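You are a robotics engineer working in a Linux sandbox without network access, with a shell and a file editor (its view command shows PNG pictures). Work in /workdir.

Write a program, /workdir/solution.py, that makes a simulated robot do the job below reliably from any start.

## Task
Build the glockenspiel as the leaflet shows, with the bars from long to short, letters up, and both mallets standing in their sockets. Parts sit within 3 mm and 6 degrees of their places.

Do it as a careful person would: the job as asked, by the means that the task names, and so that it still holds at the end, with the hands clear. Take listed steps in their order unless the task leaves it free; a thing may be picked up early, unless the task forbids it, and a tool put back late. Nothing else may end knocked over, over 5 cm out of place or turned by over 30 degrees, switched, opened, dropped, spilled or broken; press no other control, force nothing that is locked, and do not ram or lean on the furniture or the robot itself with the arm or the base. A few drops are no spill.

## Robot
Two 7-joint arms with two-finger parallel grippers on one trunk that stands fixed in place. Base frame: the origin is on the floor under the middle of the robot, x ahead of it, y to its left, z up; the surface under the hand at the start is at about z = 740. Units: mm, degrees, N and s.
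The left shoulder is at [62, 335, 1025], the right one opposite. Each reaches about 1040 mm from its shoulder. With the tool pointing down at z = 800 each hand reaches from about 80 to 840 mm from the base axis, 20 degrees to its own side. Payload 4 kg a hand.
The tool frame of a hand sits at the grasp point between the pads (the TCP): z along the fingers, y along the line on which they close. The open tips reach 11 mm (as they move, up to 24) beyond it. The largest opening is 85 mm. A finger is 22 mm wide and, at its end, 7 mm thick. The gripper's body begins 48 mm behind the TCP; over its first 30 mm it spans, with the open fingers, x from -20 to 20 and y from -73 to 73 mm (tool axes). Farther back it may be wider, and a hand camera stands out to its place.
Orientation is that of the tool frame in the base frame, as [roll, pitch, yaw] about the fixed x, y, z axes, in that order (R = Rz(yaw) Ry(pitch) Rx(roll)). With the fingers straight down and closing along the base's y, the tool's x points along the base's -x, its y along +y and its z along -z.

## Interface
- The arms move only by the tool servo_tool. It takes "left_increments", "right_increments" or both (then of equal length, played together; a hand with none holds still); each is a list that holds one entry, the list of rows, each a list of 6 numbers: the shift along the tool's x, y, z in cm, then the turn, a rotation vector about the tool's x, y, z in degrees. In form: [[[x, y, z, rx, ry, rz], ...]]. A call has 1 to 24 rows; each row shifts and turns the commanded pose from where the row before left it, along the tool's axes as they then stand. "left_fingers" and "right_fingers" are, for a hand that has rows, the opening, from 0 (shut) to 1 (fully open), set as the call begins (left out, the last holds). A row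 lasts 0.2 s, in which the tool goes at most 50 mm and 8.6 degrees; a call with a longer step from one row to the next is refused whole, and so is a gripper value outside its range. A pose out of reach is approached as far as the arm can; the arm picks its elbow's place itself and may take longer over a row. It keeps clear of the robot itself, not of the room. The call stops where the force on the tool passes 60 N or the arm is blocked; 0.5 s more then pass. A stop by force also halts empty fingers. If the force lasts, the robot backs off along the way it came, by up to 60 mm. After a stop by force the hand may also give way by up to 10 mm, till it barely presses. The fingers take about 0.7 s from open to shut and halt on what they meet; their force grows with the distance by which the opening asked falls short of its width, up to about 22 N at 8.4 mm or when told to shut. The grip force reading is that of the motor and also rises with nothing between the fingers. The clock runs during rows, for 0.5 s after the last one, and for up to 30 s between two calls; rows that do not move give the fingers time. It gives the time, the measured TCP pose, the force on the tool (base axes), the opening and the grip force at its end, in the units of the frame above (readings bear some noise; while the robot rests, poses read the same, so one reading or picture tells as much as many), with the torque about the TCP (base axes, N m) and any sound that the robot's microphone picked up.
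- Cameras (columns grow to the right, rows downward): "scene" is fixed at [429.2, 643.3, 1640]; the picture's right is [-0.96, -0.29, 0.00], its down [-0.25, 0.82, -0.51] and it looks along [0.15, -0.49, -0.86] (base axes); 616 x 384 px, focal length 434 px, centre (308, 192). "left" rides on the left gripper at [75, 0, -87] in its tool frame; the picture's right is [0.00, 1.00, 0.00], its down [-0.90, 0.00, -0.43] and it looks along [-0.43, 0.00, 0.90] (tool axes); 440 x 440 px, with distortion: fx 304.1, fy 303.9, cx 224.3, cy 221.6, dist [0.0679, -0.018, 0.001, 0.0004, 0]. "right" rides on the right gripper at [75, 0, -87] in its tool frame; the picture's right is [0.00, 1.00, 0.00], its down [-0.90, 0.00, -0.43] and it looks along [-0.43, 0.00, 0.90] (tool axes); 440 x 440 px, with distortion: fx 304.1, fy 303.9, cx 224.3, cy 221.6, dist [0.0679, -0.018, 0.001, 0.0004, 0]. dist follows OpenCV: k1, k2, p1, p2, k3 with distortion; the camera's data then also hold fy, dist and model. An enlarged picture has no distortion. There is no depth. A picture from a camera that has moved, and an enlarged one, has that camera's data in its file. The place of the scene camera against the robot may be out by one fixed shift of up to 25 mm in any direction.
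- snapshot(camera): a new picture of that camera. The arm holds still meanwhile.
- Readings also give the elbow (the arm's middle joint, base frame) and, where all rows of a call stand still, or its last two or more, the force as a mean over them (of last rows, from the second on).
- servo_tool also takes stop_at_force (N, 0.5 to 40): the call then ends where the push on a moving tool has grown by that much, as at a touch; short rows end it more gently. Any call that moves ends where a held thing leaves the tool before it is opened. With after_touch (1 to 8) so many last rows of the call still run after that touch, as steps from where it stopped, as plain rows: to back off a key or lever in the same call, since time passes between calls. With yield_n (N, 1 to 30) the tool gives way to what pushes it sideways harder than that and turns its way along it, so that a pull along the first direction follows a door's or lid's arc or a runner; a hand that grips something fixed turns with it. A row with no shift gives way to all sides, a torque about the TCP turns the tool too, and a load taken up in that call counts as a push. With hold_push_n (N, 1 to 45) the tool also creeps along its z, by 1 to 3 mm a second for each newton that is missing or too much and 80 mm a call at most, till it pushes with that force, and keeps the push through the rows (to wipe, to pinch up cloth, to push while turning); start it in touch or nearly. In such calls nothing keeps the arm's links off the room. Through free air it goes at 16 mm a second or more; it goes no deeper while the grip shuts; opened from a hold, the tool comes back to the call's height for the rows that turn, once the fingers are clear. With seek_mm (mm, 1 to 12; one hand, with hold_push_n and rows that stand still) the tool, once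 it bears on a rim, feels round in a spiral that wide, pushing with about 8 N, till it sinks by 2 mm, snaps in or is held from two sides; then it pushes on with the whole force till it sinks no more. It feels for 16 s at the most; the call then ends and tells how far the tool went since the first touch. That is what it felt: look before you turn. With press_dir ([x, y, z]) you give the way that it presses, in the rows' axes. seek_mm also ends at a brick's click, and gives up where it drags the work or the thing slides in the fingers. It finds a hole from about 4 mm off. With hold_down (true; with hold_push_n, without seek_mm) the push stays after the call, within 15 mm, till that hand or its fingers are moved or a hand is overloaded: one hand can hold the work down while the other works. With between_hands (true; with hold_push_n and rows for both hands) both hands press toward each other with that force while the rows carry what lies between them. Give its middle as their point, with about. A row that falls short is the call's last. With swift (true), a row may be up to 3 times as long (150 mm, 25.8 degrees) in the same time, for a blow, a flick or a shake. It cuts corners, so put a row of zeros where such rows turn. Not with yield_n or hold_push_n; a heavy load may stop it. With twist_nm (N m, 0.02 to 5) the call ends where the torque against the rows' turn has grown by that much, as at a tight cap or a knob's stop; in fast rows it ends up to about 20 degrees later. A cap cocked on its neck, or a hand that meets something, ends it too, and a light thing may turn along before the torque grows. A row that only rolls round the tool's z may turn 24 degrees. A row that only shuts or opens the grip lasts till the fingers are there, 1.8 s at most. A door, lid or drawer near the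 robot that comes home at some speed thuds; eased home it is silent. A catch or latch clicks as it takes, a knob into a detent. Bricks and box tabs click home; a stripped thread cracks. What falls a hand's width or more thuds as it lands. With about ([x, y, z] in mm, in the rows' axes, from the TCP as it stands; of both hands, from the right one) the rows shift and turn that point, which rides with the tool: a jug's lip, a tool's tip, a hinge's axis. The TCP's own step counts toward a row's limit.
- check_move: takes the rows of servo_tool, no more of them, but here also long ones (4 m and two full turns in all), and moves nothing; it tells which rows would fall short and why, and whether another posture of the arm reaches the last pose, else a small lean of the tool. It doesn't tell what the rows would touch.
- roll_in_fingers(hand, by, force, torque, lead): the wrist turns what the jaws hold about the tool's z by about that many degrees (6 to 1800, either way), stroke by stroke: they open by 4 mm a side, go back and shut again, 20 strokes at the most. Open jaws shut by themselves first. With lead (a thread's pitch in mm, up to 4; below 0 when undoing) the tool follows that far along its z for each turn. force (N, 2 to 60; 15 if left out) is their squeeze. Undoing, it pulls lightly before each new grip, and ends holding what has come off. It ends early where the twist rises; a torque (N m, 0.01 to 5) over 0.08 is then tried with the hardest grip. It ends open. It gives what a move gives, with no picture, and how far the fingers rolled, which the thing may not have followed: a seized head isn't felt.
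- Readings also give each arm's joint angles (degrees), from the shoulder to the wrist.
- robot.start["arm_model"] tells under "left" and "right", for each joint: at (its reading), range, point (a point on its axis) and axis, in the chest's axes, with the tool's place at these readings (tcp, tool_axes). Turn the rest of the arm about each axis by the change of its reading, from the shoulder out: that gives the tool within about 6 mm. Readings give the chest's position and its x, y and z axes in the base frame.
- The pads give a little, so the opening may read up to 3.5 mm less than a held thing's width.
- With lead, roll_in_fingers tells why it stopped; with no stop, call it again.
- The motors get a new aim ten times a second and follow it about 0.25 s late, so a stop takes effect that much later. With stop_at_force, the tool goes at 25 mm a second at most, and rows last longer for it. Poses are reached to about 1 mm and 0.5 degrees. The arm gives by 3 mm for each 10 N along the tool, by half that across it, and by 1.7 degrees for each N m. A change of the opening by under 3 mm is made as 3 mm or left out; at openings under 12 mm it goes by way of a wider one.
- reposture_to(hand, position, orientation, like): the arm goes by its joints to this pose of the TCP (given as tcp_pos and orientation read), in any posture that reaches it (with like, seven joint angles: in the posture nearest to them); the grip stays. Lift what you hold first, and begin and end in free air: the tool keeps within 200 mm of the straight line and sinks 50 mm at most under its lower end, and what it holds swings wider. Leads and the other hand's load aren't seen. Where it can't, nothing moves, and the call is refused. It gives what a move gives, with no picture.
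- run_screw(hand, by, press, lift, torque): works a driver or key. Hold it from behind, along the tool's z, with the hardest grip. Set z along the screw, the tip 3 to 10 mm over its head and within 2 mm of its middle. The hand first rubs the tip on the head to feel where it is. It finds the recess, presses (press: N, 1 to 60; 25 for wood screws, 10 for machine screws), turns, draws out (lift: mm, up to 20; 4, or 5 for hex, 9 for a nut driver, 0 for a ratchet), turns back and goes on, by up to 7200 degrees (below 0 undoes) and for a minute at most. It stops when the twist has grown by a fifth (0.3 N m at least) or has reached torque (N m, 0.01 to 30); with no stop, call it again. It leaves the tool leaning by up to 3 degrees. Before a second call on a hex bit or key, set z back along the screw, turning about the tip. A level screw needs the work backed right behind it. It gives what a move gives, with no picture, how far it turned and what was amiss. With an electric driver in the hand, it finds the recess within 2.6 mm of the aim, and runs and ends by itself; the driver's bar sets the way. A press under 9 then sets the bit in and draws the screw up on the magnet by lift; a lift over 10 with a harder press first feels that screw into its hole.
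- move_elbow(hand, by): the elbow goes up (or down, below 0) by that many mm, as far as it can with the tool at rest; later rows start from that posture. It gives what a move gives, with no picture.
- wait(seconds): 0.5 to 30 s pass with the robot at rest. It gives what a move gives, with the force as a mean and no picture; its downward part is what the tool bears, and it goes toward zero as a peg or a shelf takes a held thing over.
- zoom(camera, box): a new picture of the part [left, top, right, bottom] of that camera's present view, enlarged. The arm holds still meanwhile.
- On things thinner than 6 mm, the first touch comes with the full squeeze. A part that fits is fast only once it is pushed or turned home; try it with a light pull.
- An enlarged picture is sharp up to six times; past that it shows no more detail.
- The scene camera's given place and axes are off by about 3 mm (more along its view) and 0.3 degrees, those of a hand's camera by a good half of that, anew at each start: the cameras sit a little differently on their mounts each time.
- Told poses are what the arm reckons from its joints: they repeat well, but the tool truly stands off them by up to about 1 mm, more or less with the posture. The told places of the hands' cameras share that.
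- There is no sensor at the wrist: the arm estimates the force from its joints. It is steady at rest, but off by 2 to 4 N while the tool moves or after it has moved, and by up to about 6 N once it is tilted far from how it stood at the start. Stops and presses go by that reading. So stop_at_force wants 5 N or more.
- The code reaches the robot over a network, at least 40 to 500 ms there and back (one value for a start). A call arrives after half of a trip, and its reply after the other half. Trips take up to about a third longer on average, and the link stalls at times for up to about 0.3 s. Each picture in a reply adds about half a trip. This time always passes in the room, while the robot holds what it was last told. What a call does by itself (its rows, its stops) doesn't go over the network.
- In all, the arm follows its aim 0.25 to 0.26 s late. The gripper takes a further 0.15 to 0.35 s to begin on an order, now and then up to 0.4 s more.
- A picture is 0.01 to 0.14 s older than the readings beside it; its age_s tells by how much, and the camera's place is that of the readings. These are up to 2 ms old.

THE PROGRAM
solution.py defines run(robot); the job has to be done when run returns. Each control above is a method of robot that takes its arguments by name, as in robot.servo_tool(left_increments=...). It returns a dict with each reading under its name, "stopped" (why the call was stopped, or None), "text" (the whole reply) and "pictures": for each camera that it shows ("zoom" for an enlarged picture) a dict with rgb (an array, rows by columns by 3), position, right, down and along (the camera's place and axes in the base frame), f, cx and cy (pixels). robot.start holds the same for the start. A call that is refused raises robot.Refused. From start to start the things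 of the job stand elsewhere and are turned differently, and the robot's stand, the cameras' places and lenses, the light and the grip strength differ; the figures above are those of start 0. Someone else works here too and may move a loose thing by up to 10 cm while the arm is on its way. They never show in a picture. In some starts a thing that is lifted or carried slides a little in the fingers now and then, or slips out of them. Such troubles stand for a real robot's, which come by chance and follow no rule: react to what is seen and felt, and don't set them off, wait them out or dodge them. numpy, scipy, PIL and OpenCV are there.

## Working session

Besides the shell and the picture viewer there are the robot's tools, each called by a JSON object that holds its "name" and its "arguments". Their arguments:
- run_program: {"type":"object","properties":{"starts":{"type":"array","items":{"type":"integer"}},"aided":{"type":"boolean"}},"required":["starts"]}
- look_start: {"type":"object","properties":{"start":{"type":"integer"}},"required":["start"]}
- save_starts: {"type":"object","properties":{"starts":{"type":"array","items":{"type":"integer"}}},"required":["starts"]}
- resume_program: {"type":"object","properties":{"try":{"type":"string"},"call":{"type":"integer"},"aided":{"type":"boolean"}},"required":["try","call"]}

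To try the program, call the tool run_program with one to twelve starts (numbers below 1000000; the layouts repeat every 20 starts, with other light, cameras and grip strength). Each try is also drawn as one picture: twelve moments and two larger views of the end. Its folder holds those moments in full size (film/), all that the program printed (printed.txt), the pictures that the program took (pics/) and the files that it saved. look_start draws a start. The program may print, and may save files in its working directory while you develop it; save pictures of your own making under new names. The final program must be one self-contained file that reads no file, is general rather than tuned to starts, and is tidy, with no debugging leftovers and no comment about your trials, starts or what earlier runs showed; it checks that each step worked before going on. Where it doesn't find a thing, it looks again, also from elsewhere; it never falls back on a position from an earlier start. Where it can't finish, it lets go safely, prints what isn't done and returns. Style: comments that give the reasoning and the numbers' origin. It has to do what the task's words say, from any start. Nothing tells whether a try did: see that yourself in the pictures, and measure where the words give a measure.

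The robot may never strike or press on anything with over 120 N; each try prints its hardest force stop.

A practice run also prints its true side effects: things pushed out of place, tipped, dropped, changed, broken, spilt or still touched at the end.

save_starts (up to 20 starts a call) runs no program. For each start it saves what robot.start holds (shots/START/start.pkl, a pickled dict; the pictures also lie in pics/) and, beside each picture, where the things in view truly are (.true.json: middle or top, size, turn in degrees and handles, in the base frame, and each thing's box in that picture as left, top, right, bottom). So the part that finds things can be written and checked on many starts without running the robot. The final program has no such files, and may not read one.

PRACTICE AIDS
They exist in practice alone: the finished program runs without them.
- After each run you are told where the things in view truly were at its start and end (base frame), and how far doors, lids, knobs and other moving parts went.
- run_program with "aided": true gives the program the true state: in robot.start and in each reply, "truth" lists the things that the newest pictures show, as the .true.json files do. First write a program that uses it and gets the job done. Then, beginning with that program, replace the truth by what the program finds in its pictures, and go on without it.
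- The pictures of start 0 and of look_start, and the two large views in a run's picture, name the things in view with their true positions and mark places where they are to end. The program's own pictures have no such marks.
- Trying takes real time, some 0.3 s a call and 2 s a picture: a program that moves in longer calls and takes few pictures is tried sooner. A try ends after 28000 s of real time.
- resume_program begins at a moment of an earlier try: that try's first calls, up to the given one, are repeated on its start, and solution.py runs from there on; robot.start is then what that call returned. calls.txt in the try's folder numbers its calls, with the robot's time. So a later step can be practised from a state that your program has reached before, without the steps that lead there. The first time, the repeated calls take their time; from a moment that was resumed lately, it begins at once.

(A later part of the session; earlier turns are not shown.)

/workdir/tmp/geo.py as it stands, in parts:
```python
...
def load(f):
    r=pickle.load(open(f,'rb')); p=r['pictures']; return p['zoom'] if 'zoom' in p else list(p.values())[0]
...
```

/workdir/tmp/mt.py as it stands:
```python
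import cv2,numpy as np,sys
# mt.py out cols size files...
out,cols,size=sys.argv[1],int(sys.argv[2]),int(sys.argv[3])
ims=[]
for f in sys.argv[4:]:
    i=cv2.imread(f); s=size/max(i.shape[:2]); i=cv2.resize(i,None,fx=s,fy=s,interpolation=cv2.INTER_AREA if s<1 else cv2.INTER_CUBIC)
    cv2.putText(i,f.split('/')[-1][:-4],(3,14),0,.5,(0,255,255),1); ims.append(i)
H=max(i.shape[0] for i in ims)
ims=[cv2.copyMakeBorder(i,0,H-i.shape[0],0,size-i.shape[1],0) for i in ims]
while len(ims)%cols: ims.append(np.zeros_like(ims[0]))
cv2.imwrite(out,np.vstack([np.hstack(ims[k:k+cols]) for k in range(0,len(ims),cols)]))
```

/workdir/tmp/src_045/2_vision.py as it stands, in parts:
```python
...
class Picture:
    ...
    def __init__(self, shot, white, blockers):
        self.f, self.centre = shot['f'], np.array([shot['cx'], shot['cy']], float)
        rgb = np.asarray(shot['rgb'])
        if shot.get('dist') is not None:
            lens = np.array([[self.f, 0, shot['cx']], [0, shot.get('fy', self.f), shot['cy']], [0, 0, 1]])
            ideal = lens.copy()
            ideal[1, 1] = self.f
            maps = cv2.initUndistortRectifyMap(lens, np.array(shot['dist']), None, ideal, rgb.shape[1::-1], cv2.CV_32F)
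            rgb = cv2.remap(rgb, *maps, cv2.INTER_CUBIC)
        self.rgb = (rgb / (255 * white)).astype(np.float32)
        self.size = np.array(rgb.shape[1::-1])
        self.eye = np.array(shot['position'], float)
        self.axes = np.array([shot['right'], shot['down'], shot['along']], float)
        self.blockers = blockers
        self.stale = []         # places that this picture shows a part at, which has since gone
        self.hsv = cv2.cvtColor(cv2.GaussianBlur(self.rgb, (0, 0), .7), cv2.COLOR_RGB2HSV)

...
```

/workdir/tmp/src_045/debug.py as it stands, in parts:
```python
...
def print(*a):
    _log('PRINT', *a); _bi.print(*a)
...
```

View /workdir/tmp/a.png

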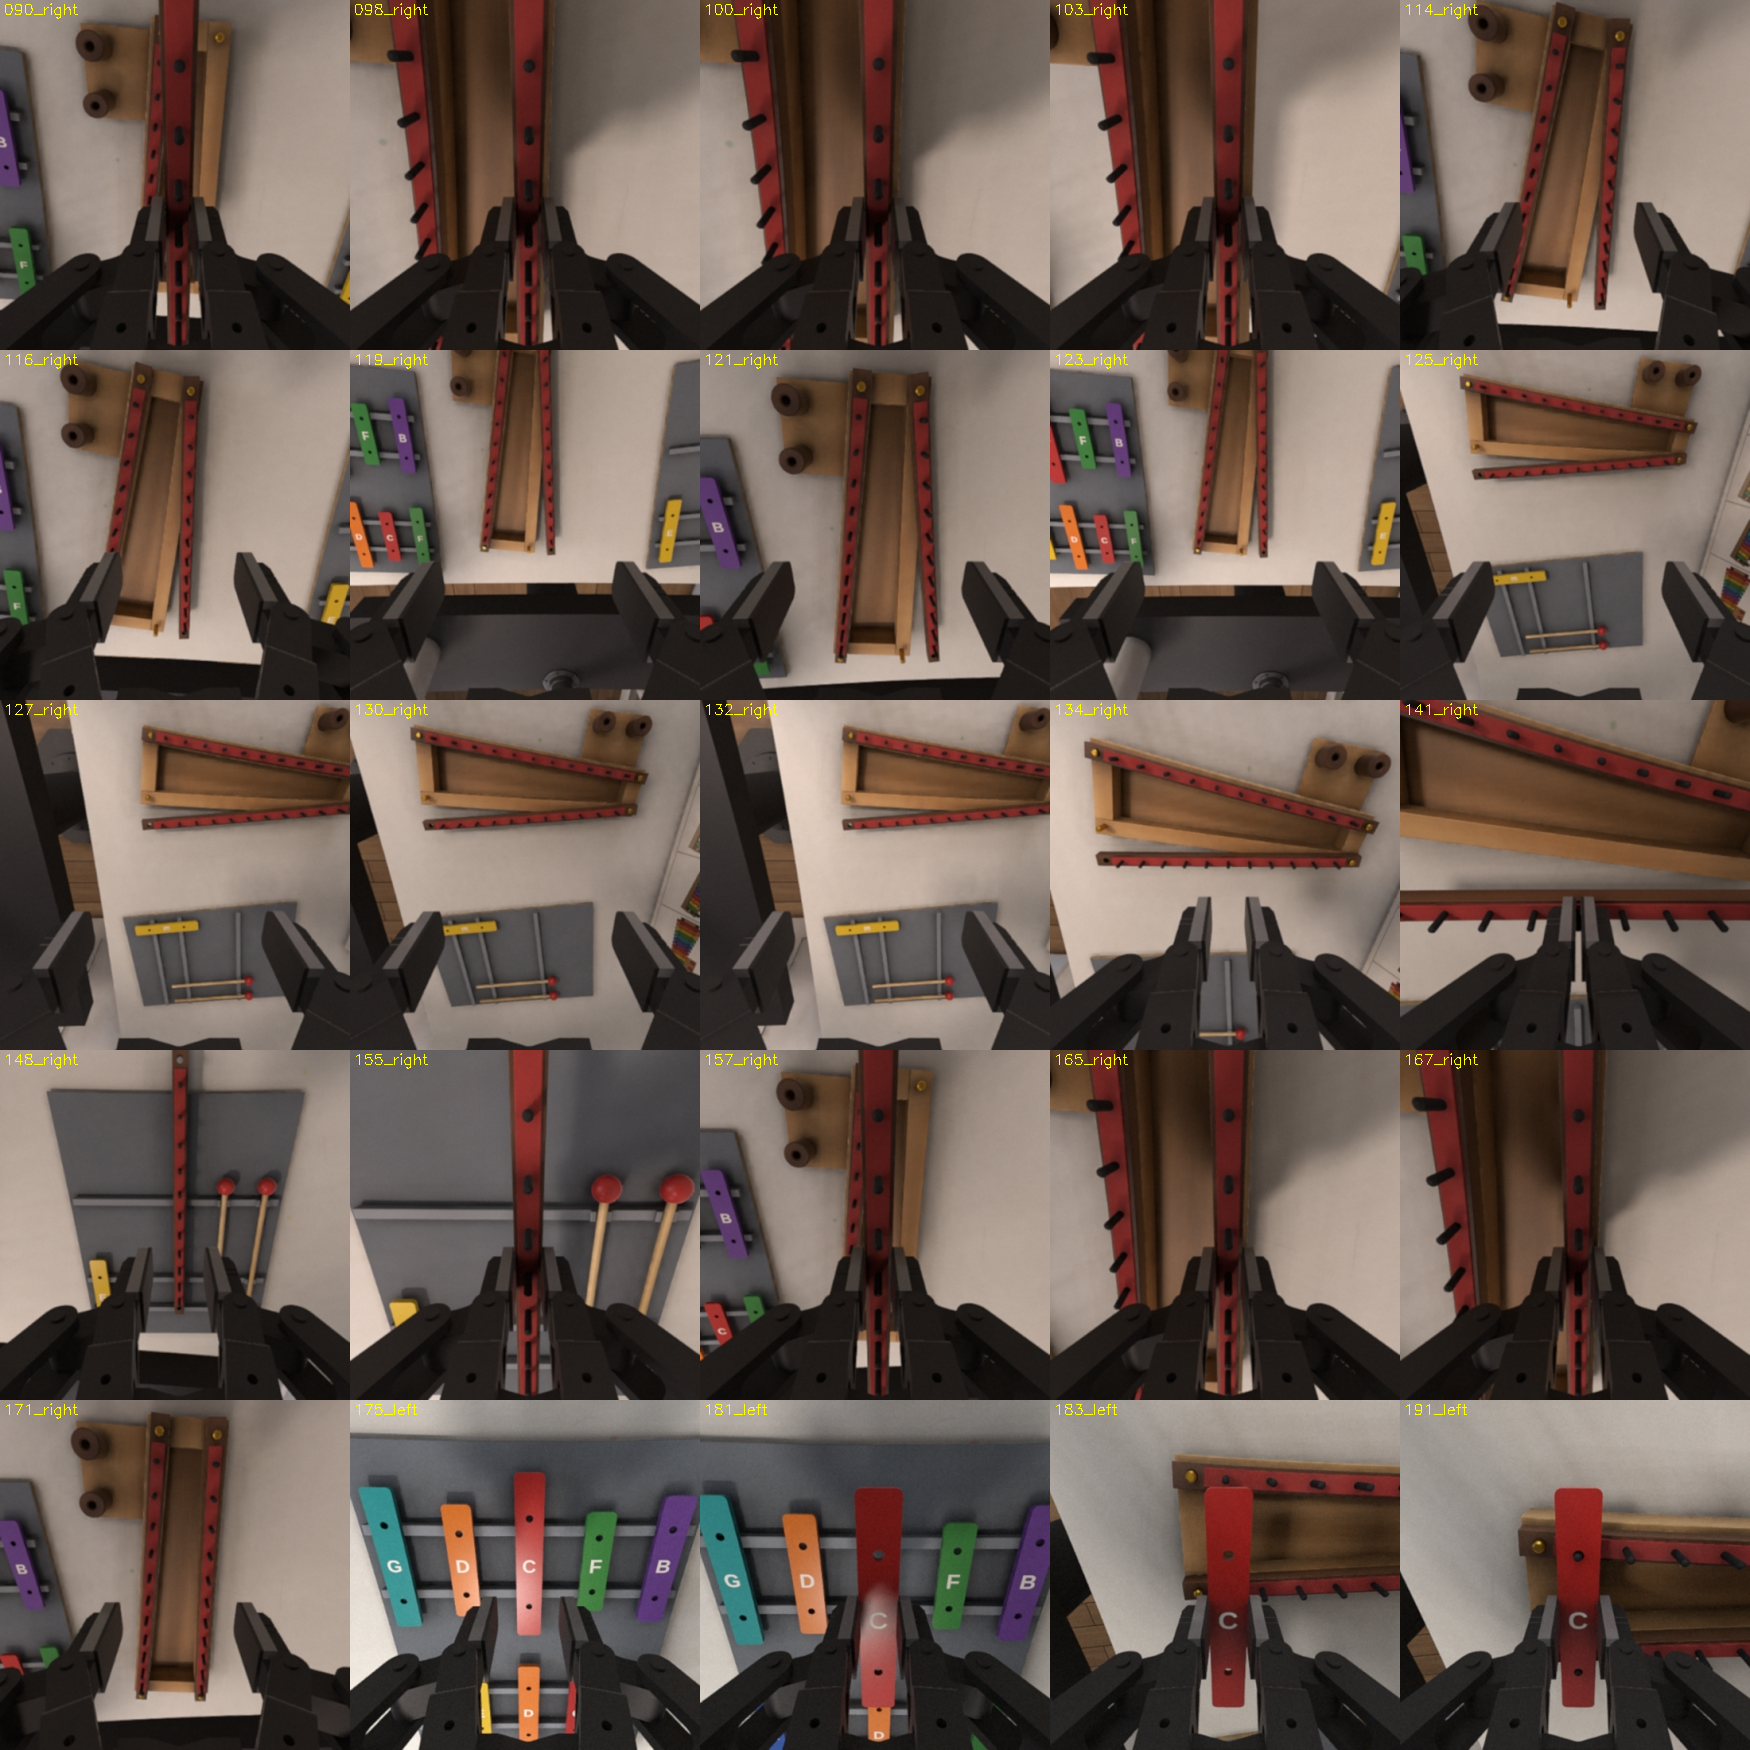

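```bash
cd /workdir; ls shots/0 shots/0/pics; python3 -c "
import json;d=json.load(open('shots/0/pics/000_scene.true.json'));print(json.dumps(d)[:1500])"; tail -12 runs/046_start111/calls.txt; cat runs/046_start111/printed.txt; python3 tmp/mt.py tmp/a.png 4 440 $(ls runs/046_start111/pics/*.png | tail -12)
```

```text
shots/0:
pics
start.pkl

shots/0/pics:
000_left.json
000_left.png
000_left.true.json
000_right.json
000_right.png
000_right.true.json
000_scene.json
000_scene.png
000_scene.true.json
{"time_s": 0.0, "things": [{"name": "glockenspiel frame", "centre": [611.0, 57.0, 763.0], "size": [306.0, 143.0, 47.0], "yaw": -40.0, "tilt": 0, "foot_top_z": [740.0, 787.0], "box": [259, 111, 311, 172]}, {"name": "pin rail", "centre": [600.0, -219.0, 768.0], "size": [306.0, 14.0, 29.0], "yaw": -7.0, "tilt": 0, "foot_top_z": [754.0, 783.0], "box": [294, 67, 308, 77]}, {"name": "pin rail", "centre": [594.0, -269.0, 768.0], "size": [306.0, 14.0, 29.0], "yaw": -7.0, "tilt": 0, "foot_top_z": [754.0, 783.0], "box": [301, 55, 403, 92]}, {"name": "long red chime bar", "centre": [686.0, 371.0, 756.0], "size": [20.0, 130.0, 4.0], "yaw": -92.0, "tilt": 0, "foot_top_z": [754.0, 758.0], "box": [211, 255, 268, 281]}, {"name": "long orange chime bar", "centre": [522.0, 376.0, 756.0], "size": [20.0, 125.0, 4.0], "yaw": -92.0, "tilt": 0, "foot_top_z": [754.0, 758.0], "box": [282, 278, 340, 305]}, {"name": "long yellow chime bar", "centre": [525.0, -157.0, 756.0], "size": [20.0, 120.0, 4.0], "yaw": -97.0, "tilt": 0, "foot_top_z": [754.0, 758.0]}, {"name": "long green chime bar", "centre": [519.0, 277.0, 756.0], "size": [20.0, 115.0, 4.0], "yaw": -92.0, "tilt": 0, "foot_top_z": [754.0, 758.0], "box": [299, 239, 351, 262]}, {"name": "teal chime bar", "centre": [689.0, 471.0, 756.0], "size": [20.0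, 110.0, 4.0], "yaw": -92.0, "tilt": 0, "foot_top_z": [754.0, 758.0], "box": [194, 299, 246, 324]}, {"name": "blue chime bar", "centre": [525.0, 476.0, 756.0], "size": [20.0, 105.0, 4.0], "yaw": -92.0, 
347 667.6 s servo_tool
348 669.5 s servo_tool
349 675.0 s servo_tool
350 676.8 s servo_tool
351 677.0 s snapshot
352 677.4 s zoom
353 678.8 s servo_tool
354 680.1 s servo_tool
355 681.4 s servo_tool
356 681.7 s snapshot
357 682.3 s zoom
358 687.2 s servo_tool
The glockenspiel is built.
```

View /workdir/tmp/a.png

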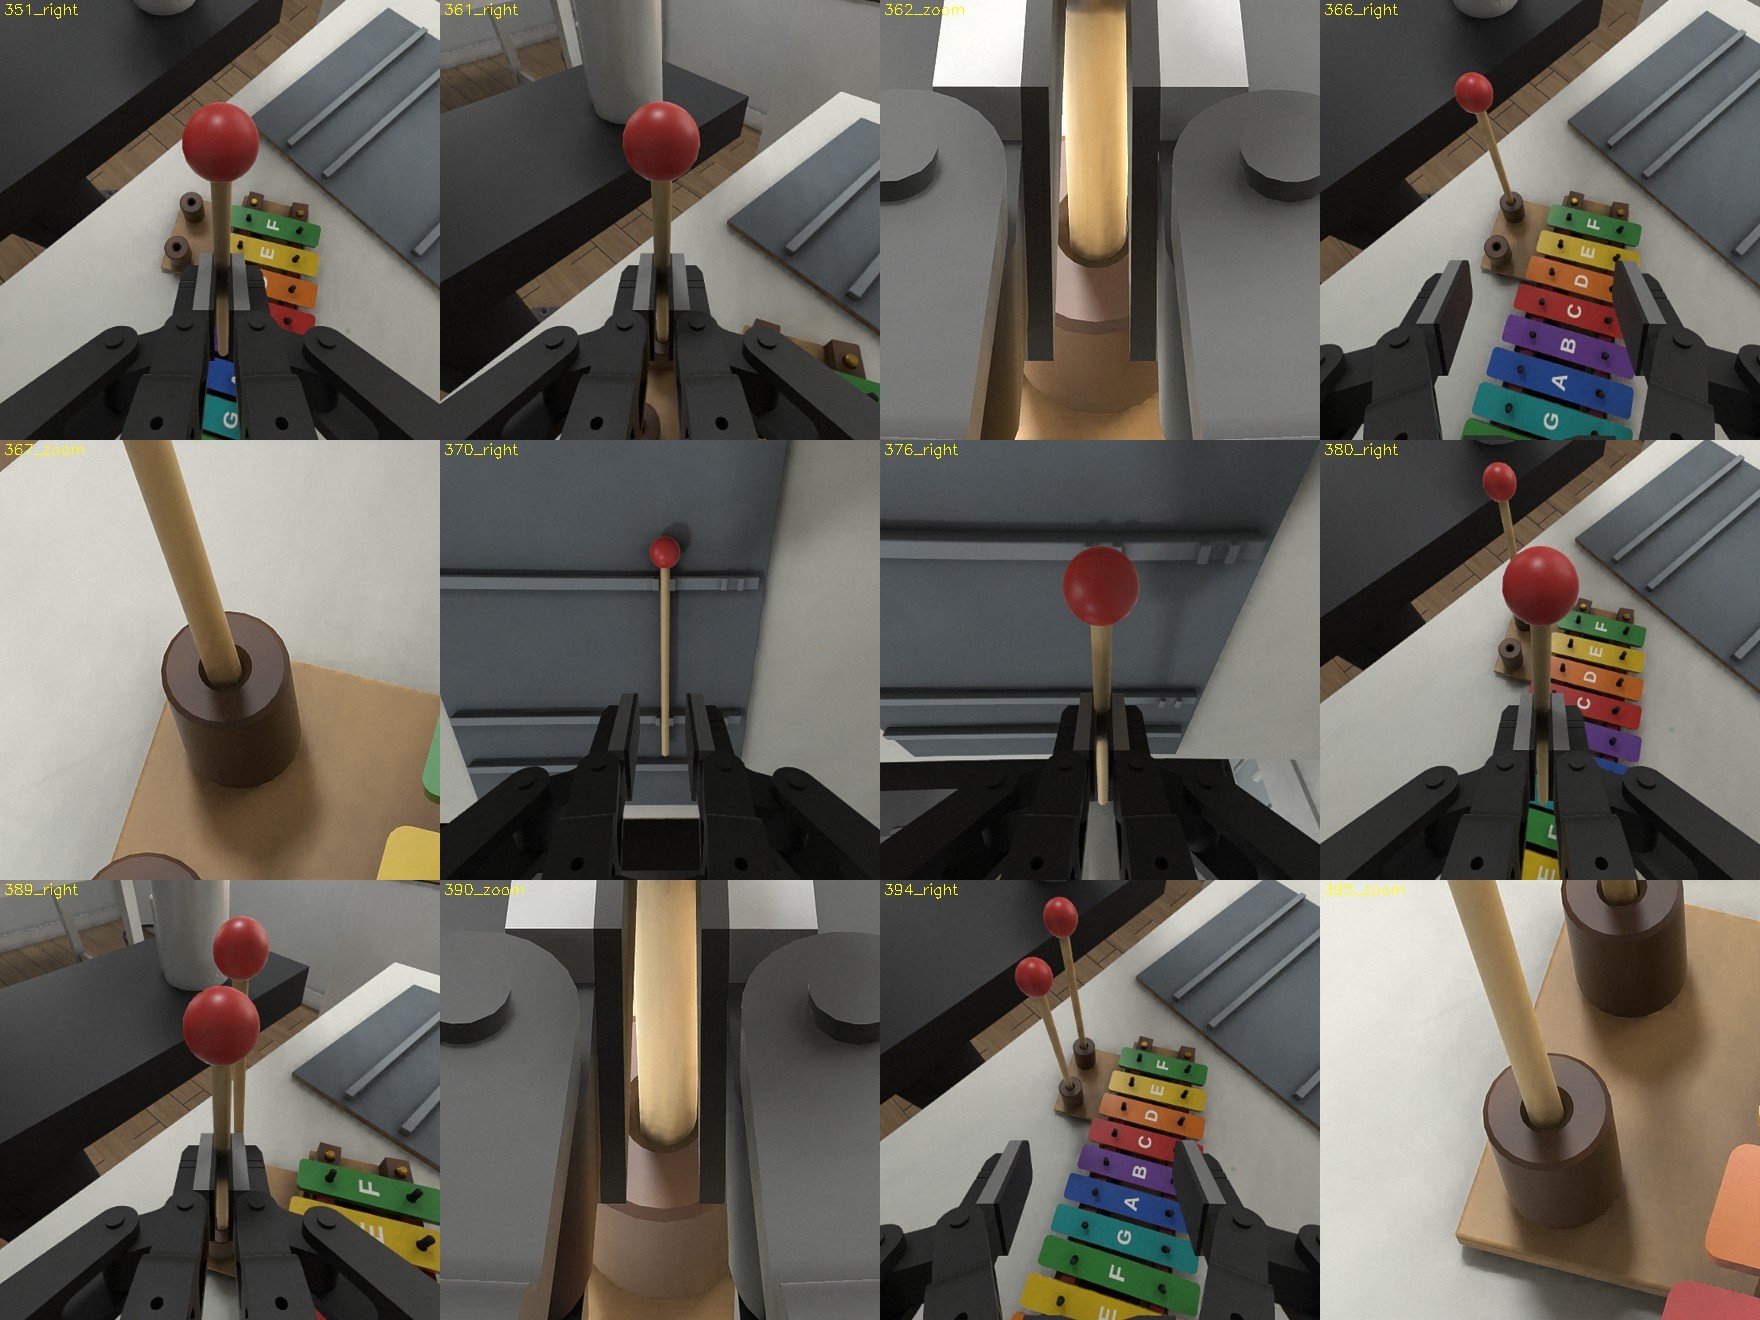

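```bash
cd /workdir && cat > tmp/letters.py <<'EOF'
# for each try: the hand picture with most 'long-bar' view after 5-6 bars, and the last one of the bars
import glob,json,cv2,numpy as np,sys
E={l.split('|')[0]:l for l in open('tmp/e46.txt')}
def R(a): a=np.radians(a); return np.array([[np.cos(a),-np.sin(a)],[np.sin(a),np.cos(a)]])
rows=[]
for s,l in E.items():
    fx,fy,yaw=map(float,l.split('|')[1].split())
    o=np.array([fx,fy])-R(yaw)@(0,22.6)
    fs=[f for f in sorted(glob.glob(f'runs/046_start{s}/pics/*.png')) if 'zoom' not in f and 'scene' not in f]
    tiles=[]
    X,Y=np.meshgrid(np.arange(-140,140,.5),np.arange(30,-30,-.5))
    P=np.dstack([X,Y])@R(yaw).T+o; P=np.dstack([P,np.full(X.shape,788.)])
    out=np.zeros(X.shape+(3,),np.uint8); have=np.zeros(11,bool)
    for f in fs[::-1]:
        c=json.load(open(f[:-4]+'.json')); c=c.get('camera',c) if isinstance(c.get('camera'),dict) else c
        d=P-np.array(c['position']); z=d@np.array(c['along'])
        x=d@np.array(c['right'])/z; y=d@np.array(c['down'])/z; r2=x*x+y*y; k=c.get('dist',[0,0]); g=1+k[0]*r2+k[1]*r2*r2
        u=c['cx']+c['f']*x*g; v=c['cy']+c.get('fy',c['f'])*y*g
        w=cv2.remap(cv2.imread(f),u.astype('f4'),v.astype('f4'),cv2.INTER_CUBIC)
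        hsv=cv2.cvtColor(w,cv2.COLOR_BGR2HSV)
        for b in range(11):
            m=(abs(X-(b-5)*24.5)<12.25); core=(abs(X-(b-5)*24.5)<7)&(abs(Y)<14)
            if not have[b] and (z[core]>50).all() and z[core].max()<380 and u[core].min()>2 and u[core].max()<437 and v[core].min()>2 and v[core].max()<250 and (hsv[...,2][core]>50).mean()>.97:
                out[m]=w[m]; have[b]=True
        if have.all(): break
    cv2.putText(out,s,(2,14),0,.5,(0,255,255),1); rows.append(out)
cv2.imwrite('tmp/a.png',np.vstack([np.hstack(rows[k:k+2]) for k in range(0,12,2)]))
EOF
cat runs/046_start111/pics/394_right.json | head -c 700; python3 tmp/letters.py
```

```text
{"position": [450.9, 34.4, 1037.2], "right": [0.7076, 0.7066, 0.0062], "down": [0.6618, -0.6599, -0.3557], "along": [-0.2472, 0.2558, -0.9346], "f": 304.1, "cx": 224.3, "cy": 221.6, "fy": 303.9, "dist": [0.0679, -0.018, 0.001, 0.0004, 0], "model": "radial", "age_s": 0.033}
```

View /workdir/tmp/a.png

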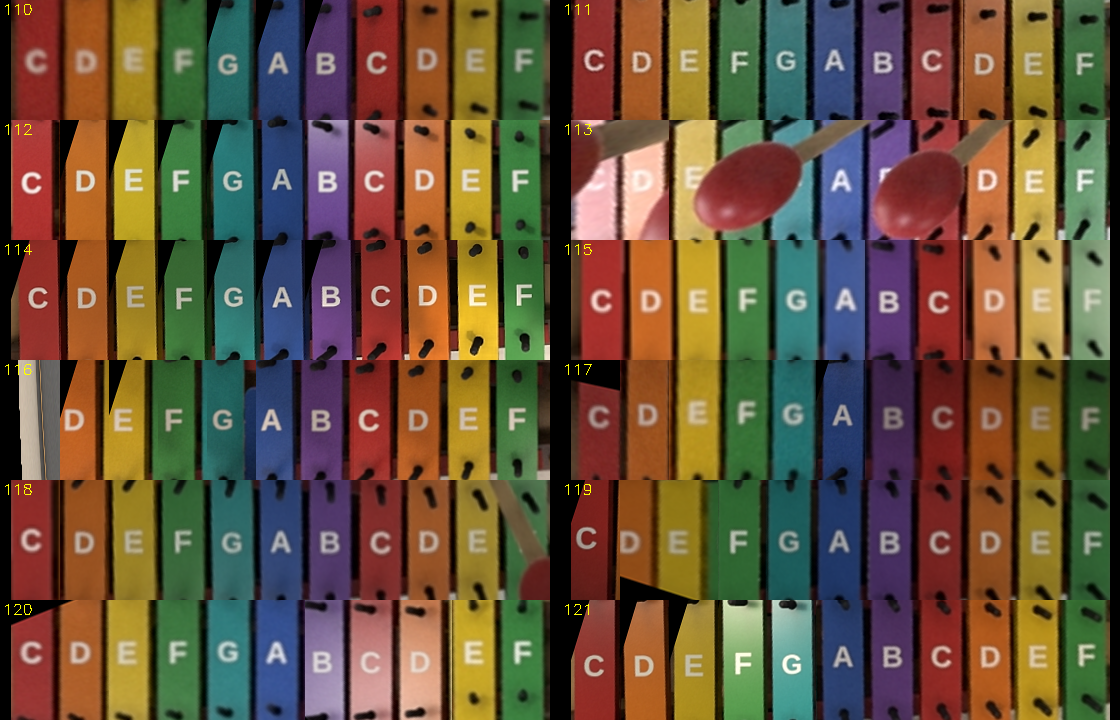

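```bash
cd /workdir && L(){ ls runs/046_start$1/pics/*_left.png; }; python3 tmp/mt.py tmp/a.png 5 350 $(L 113 | tail -1) $(L 113 | tail -16 | head -1) $(L 113 | tail -21 | head -1) $(L 113 | tail -26 | head -1) $(L 113 | tail -31 | head -1) $(L 116 | sed -n '7p;9p;11p;13p;15p') $(L 118 | tail -1) runs/046_start119/pics/386_right.png $(L 119 | sed -n '12p;17p;22p'); md5sum solution.py runs/046_start1*/solution.py | cut -c1-32 | sort | uniq -c; grep -n "truth\|open(\|pickle\|import" solution.py
```

```text
     13 83c2e65a80d78a45ce45998a205089bc
10:from contextlib import contextmanager
11:from functools import cached_property
12:from itertools import product
14:import cv2
15:import numpy as np
16:from scipy.spatial.transform import Rotation
```

View /workdir/tmp/a.png

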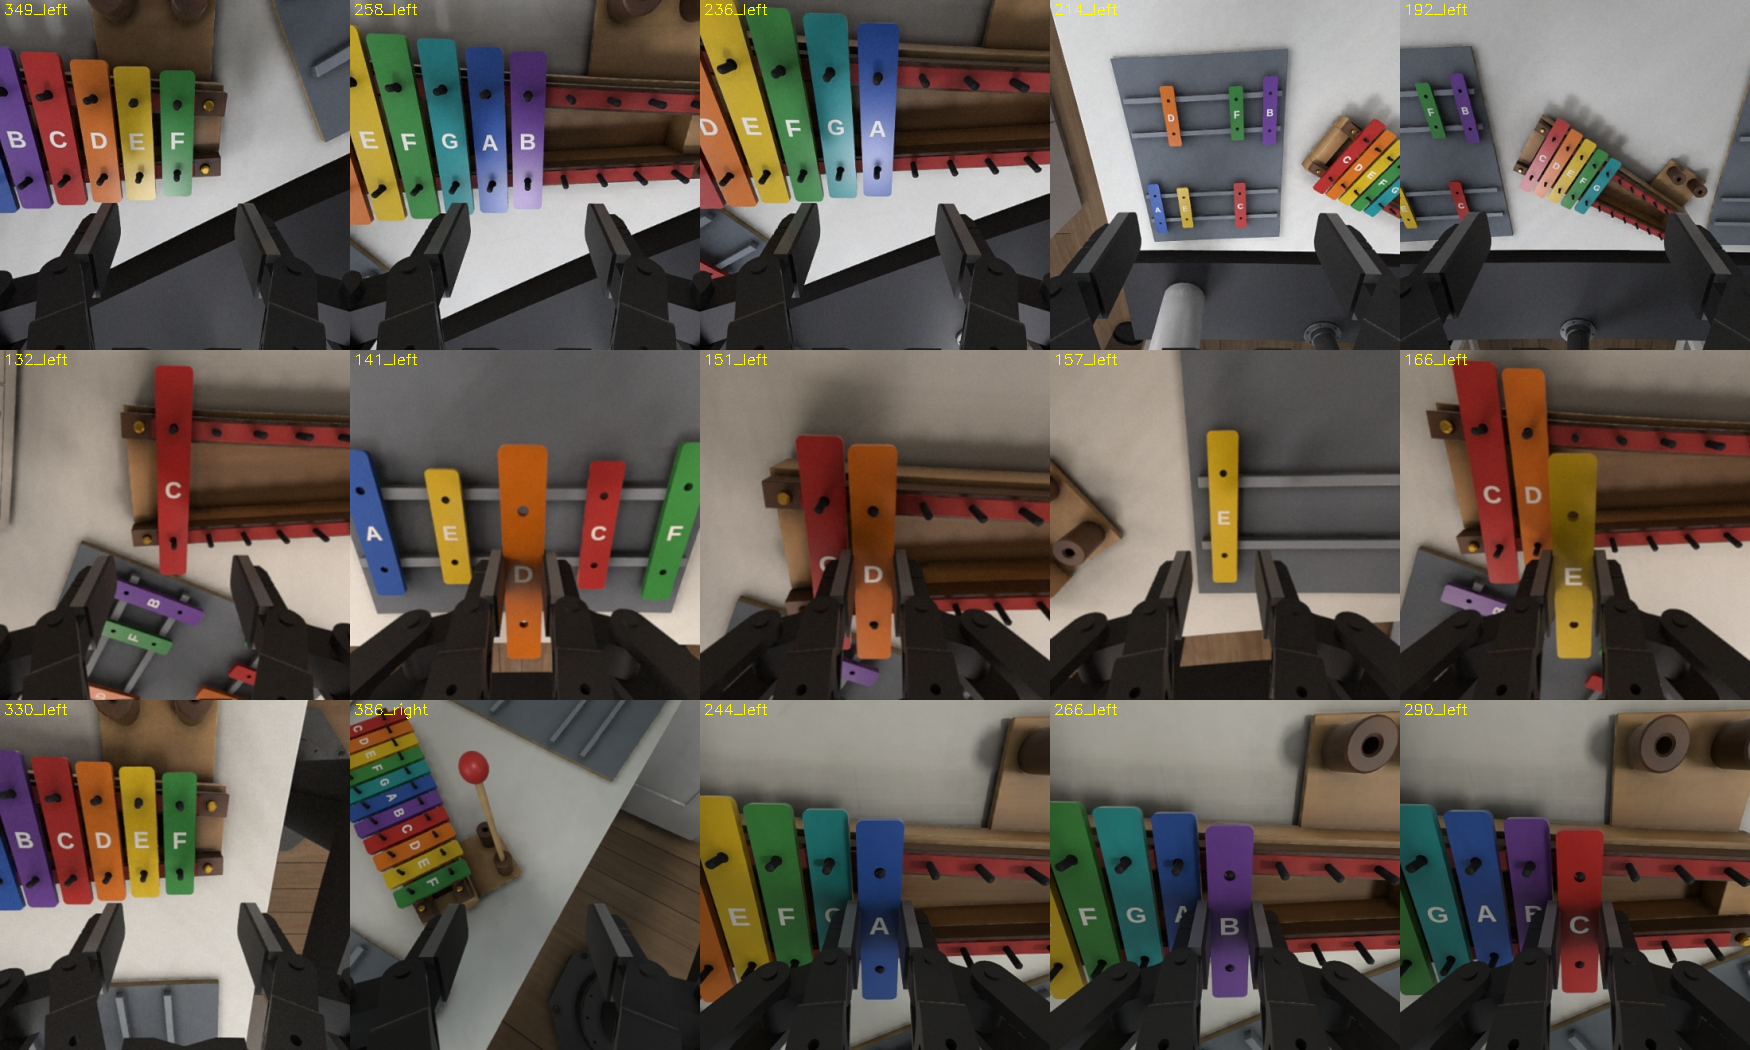

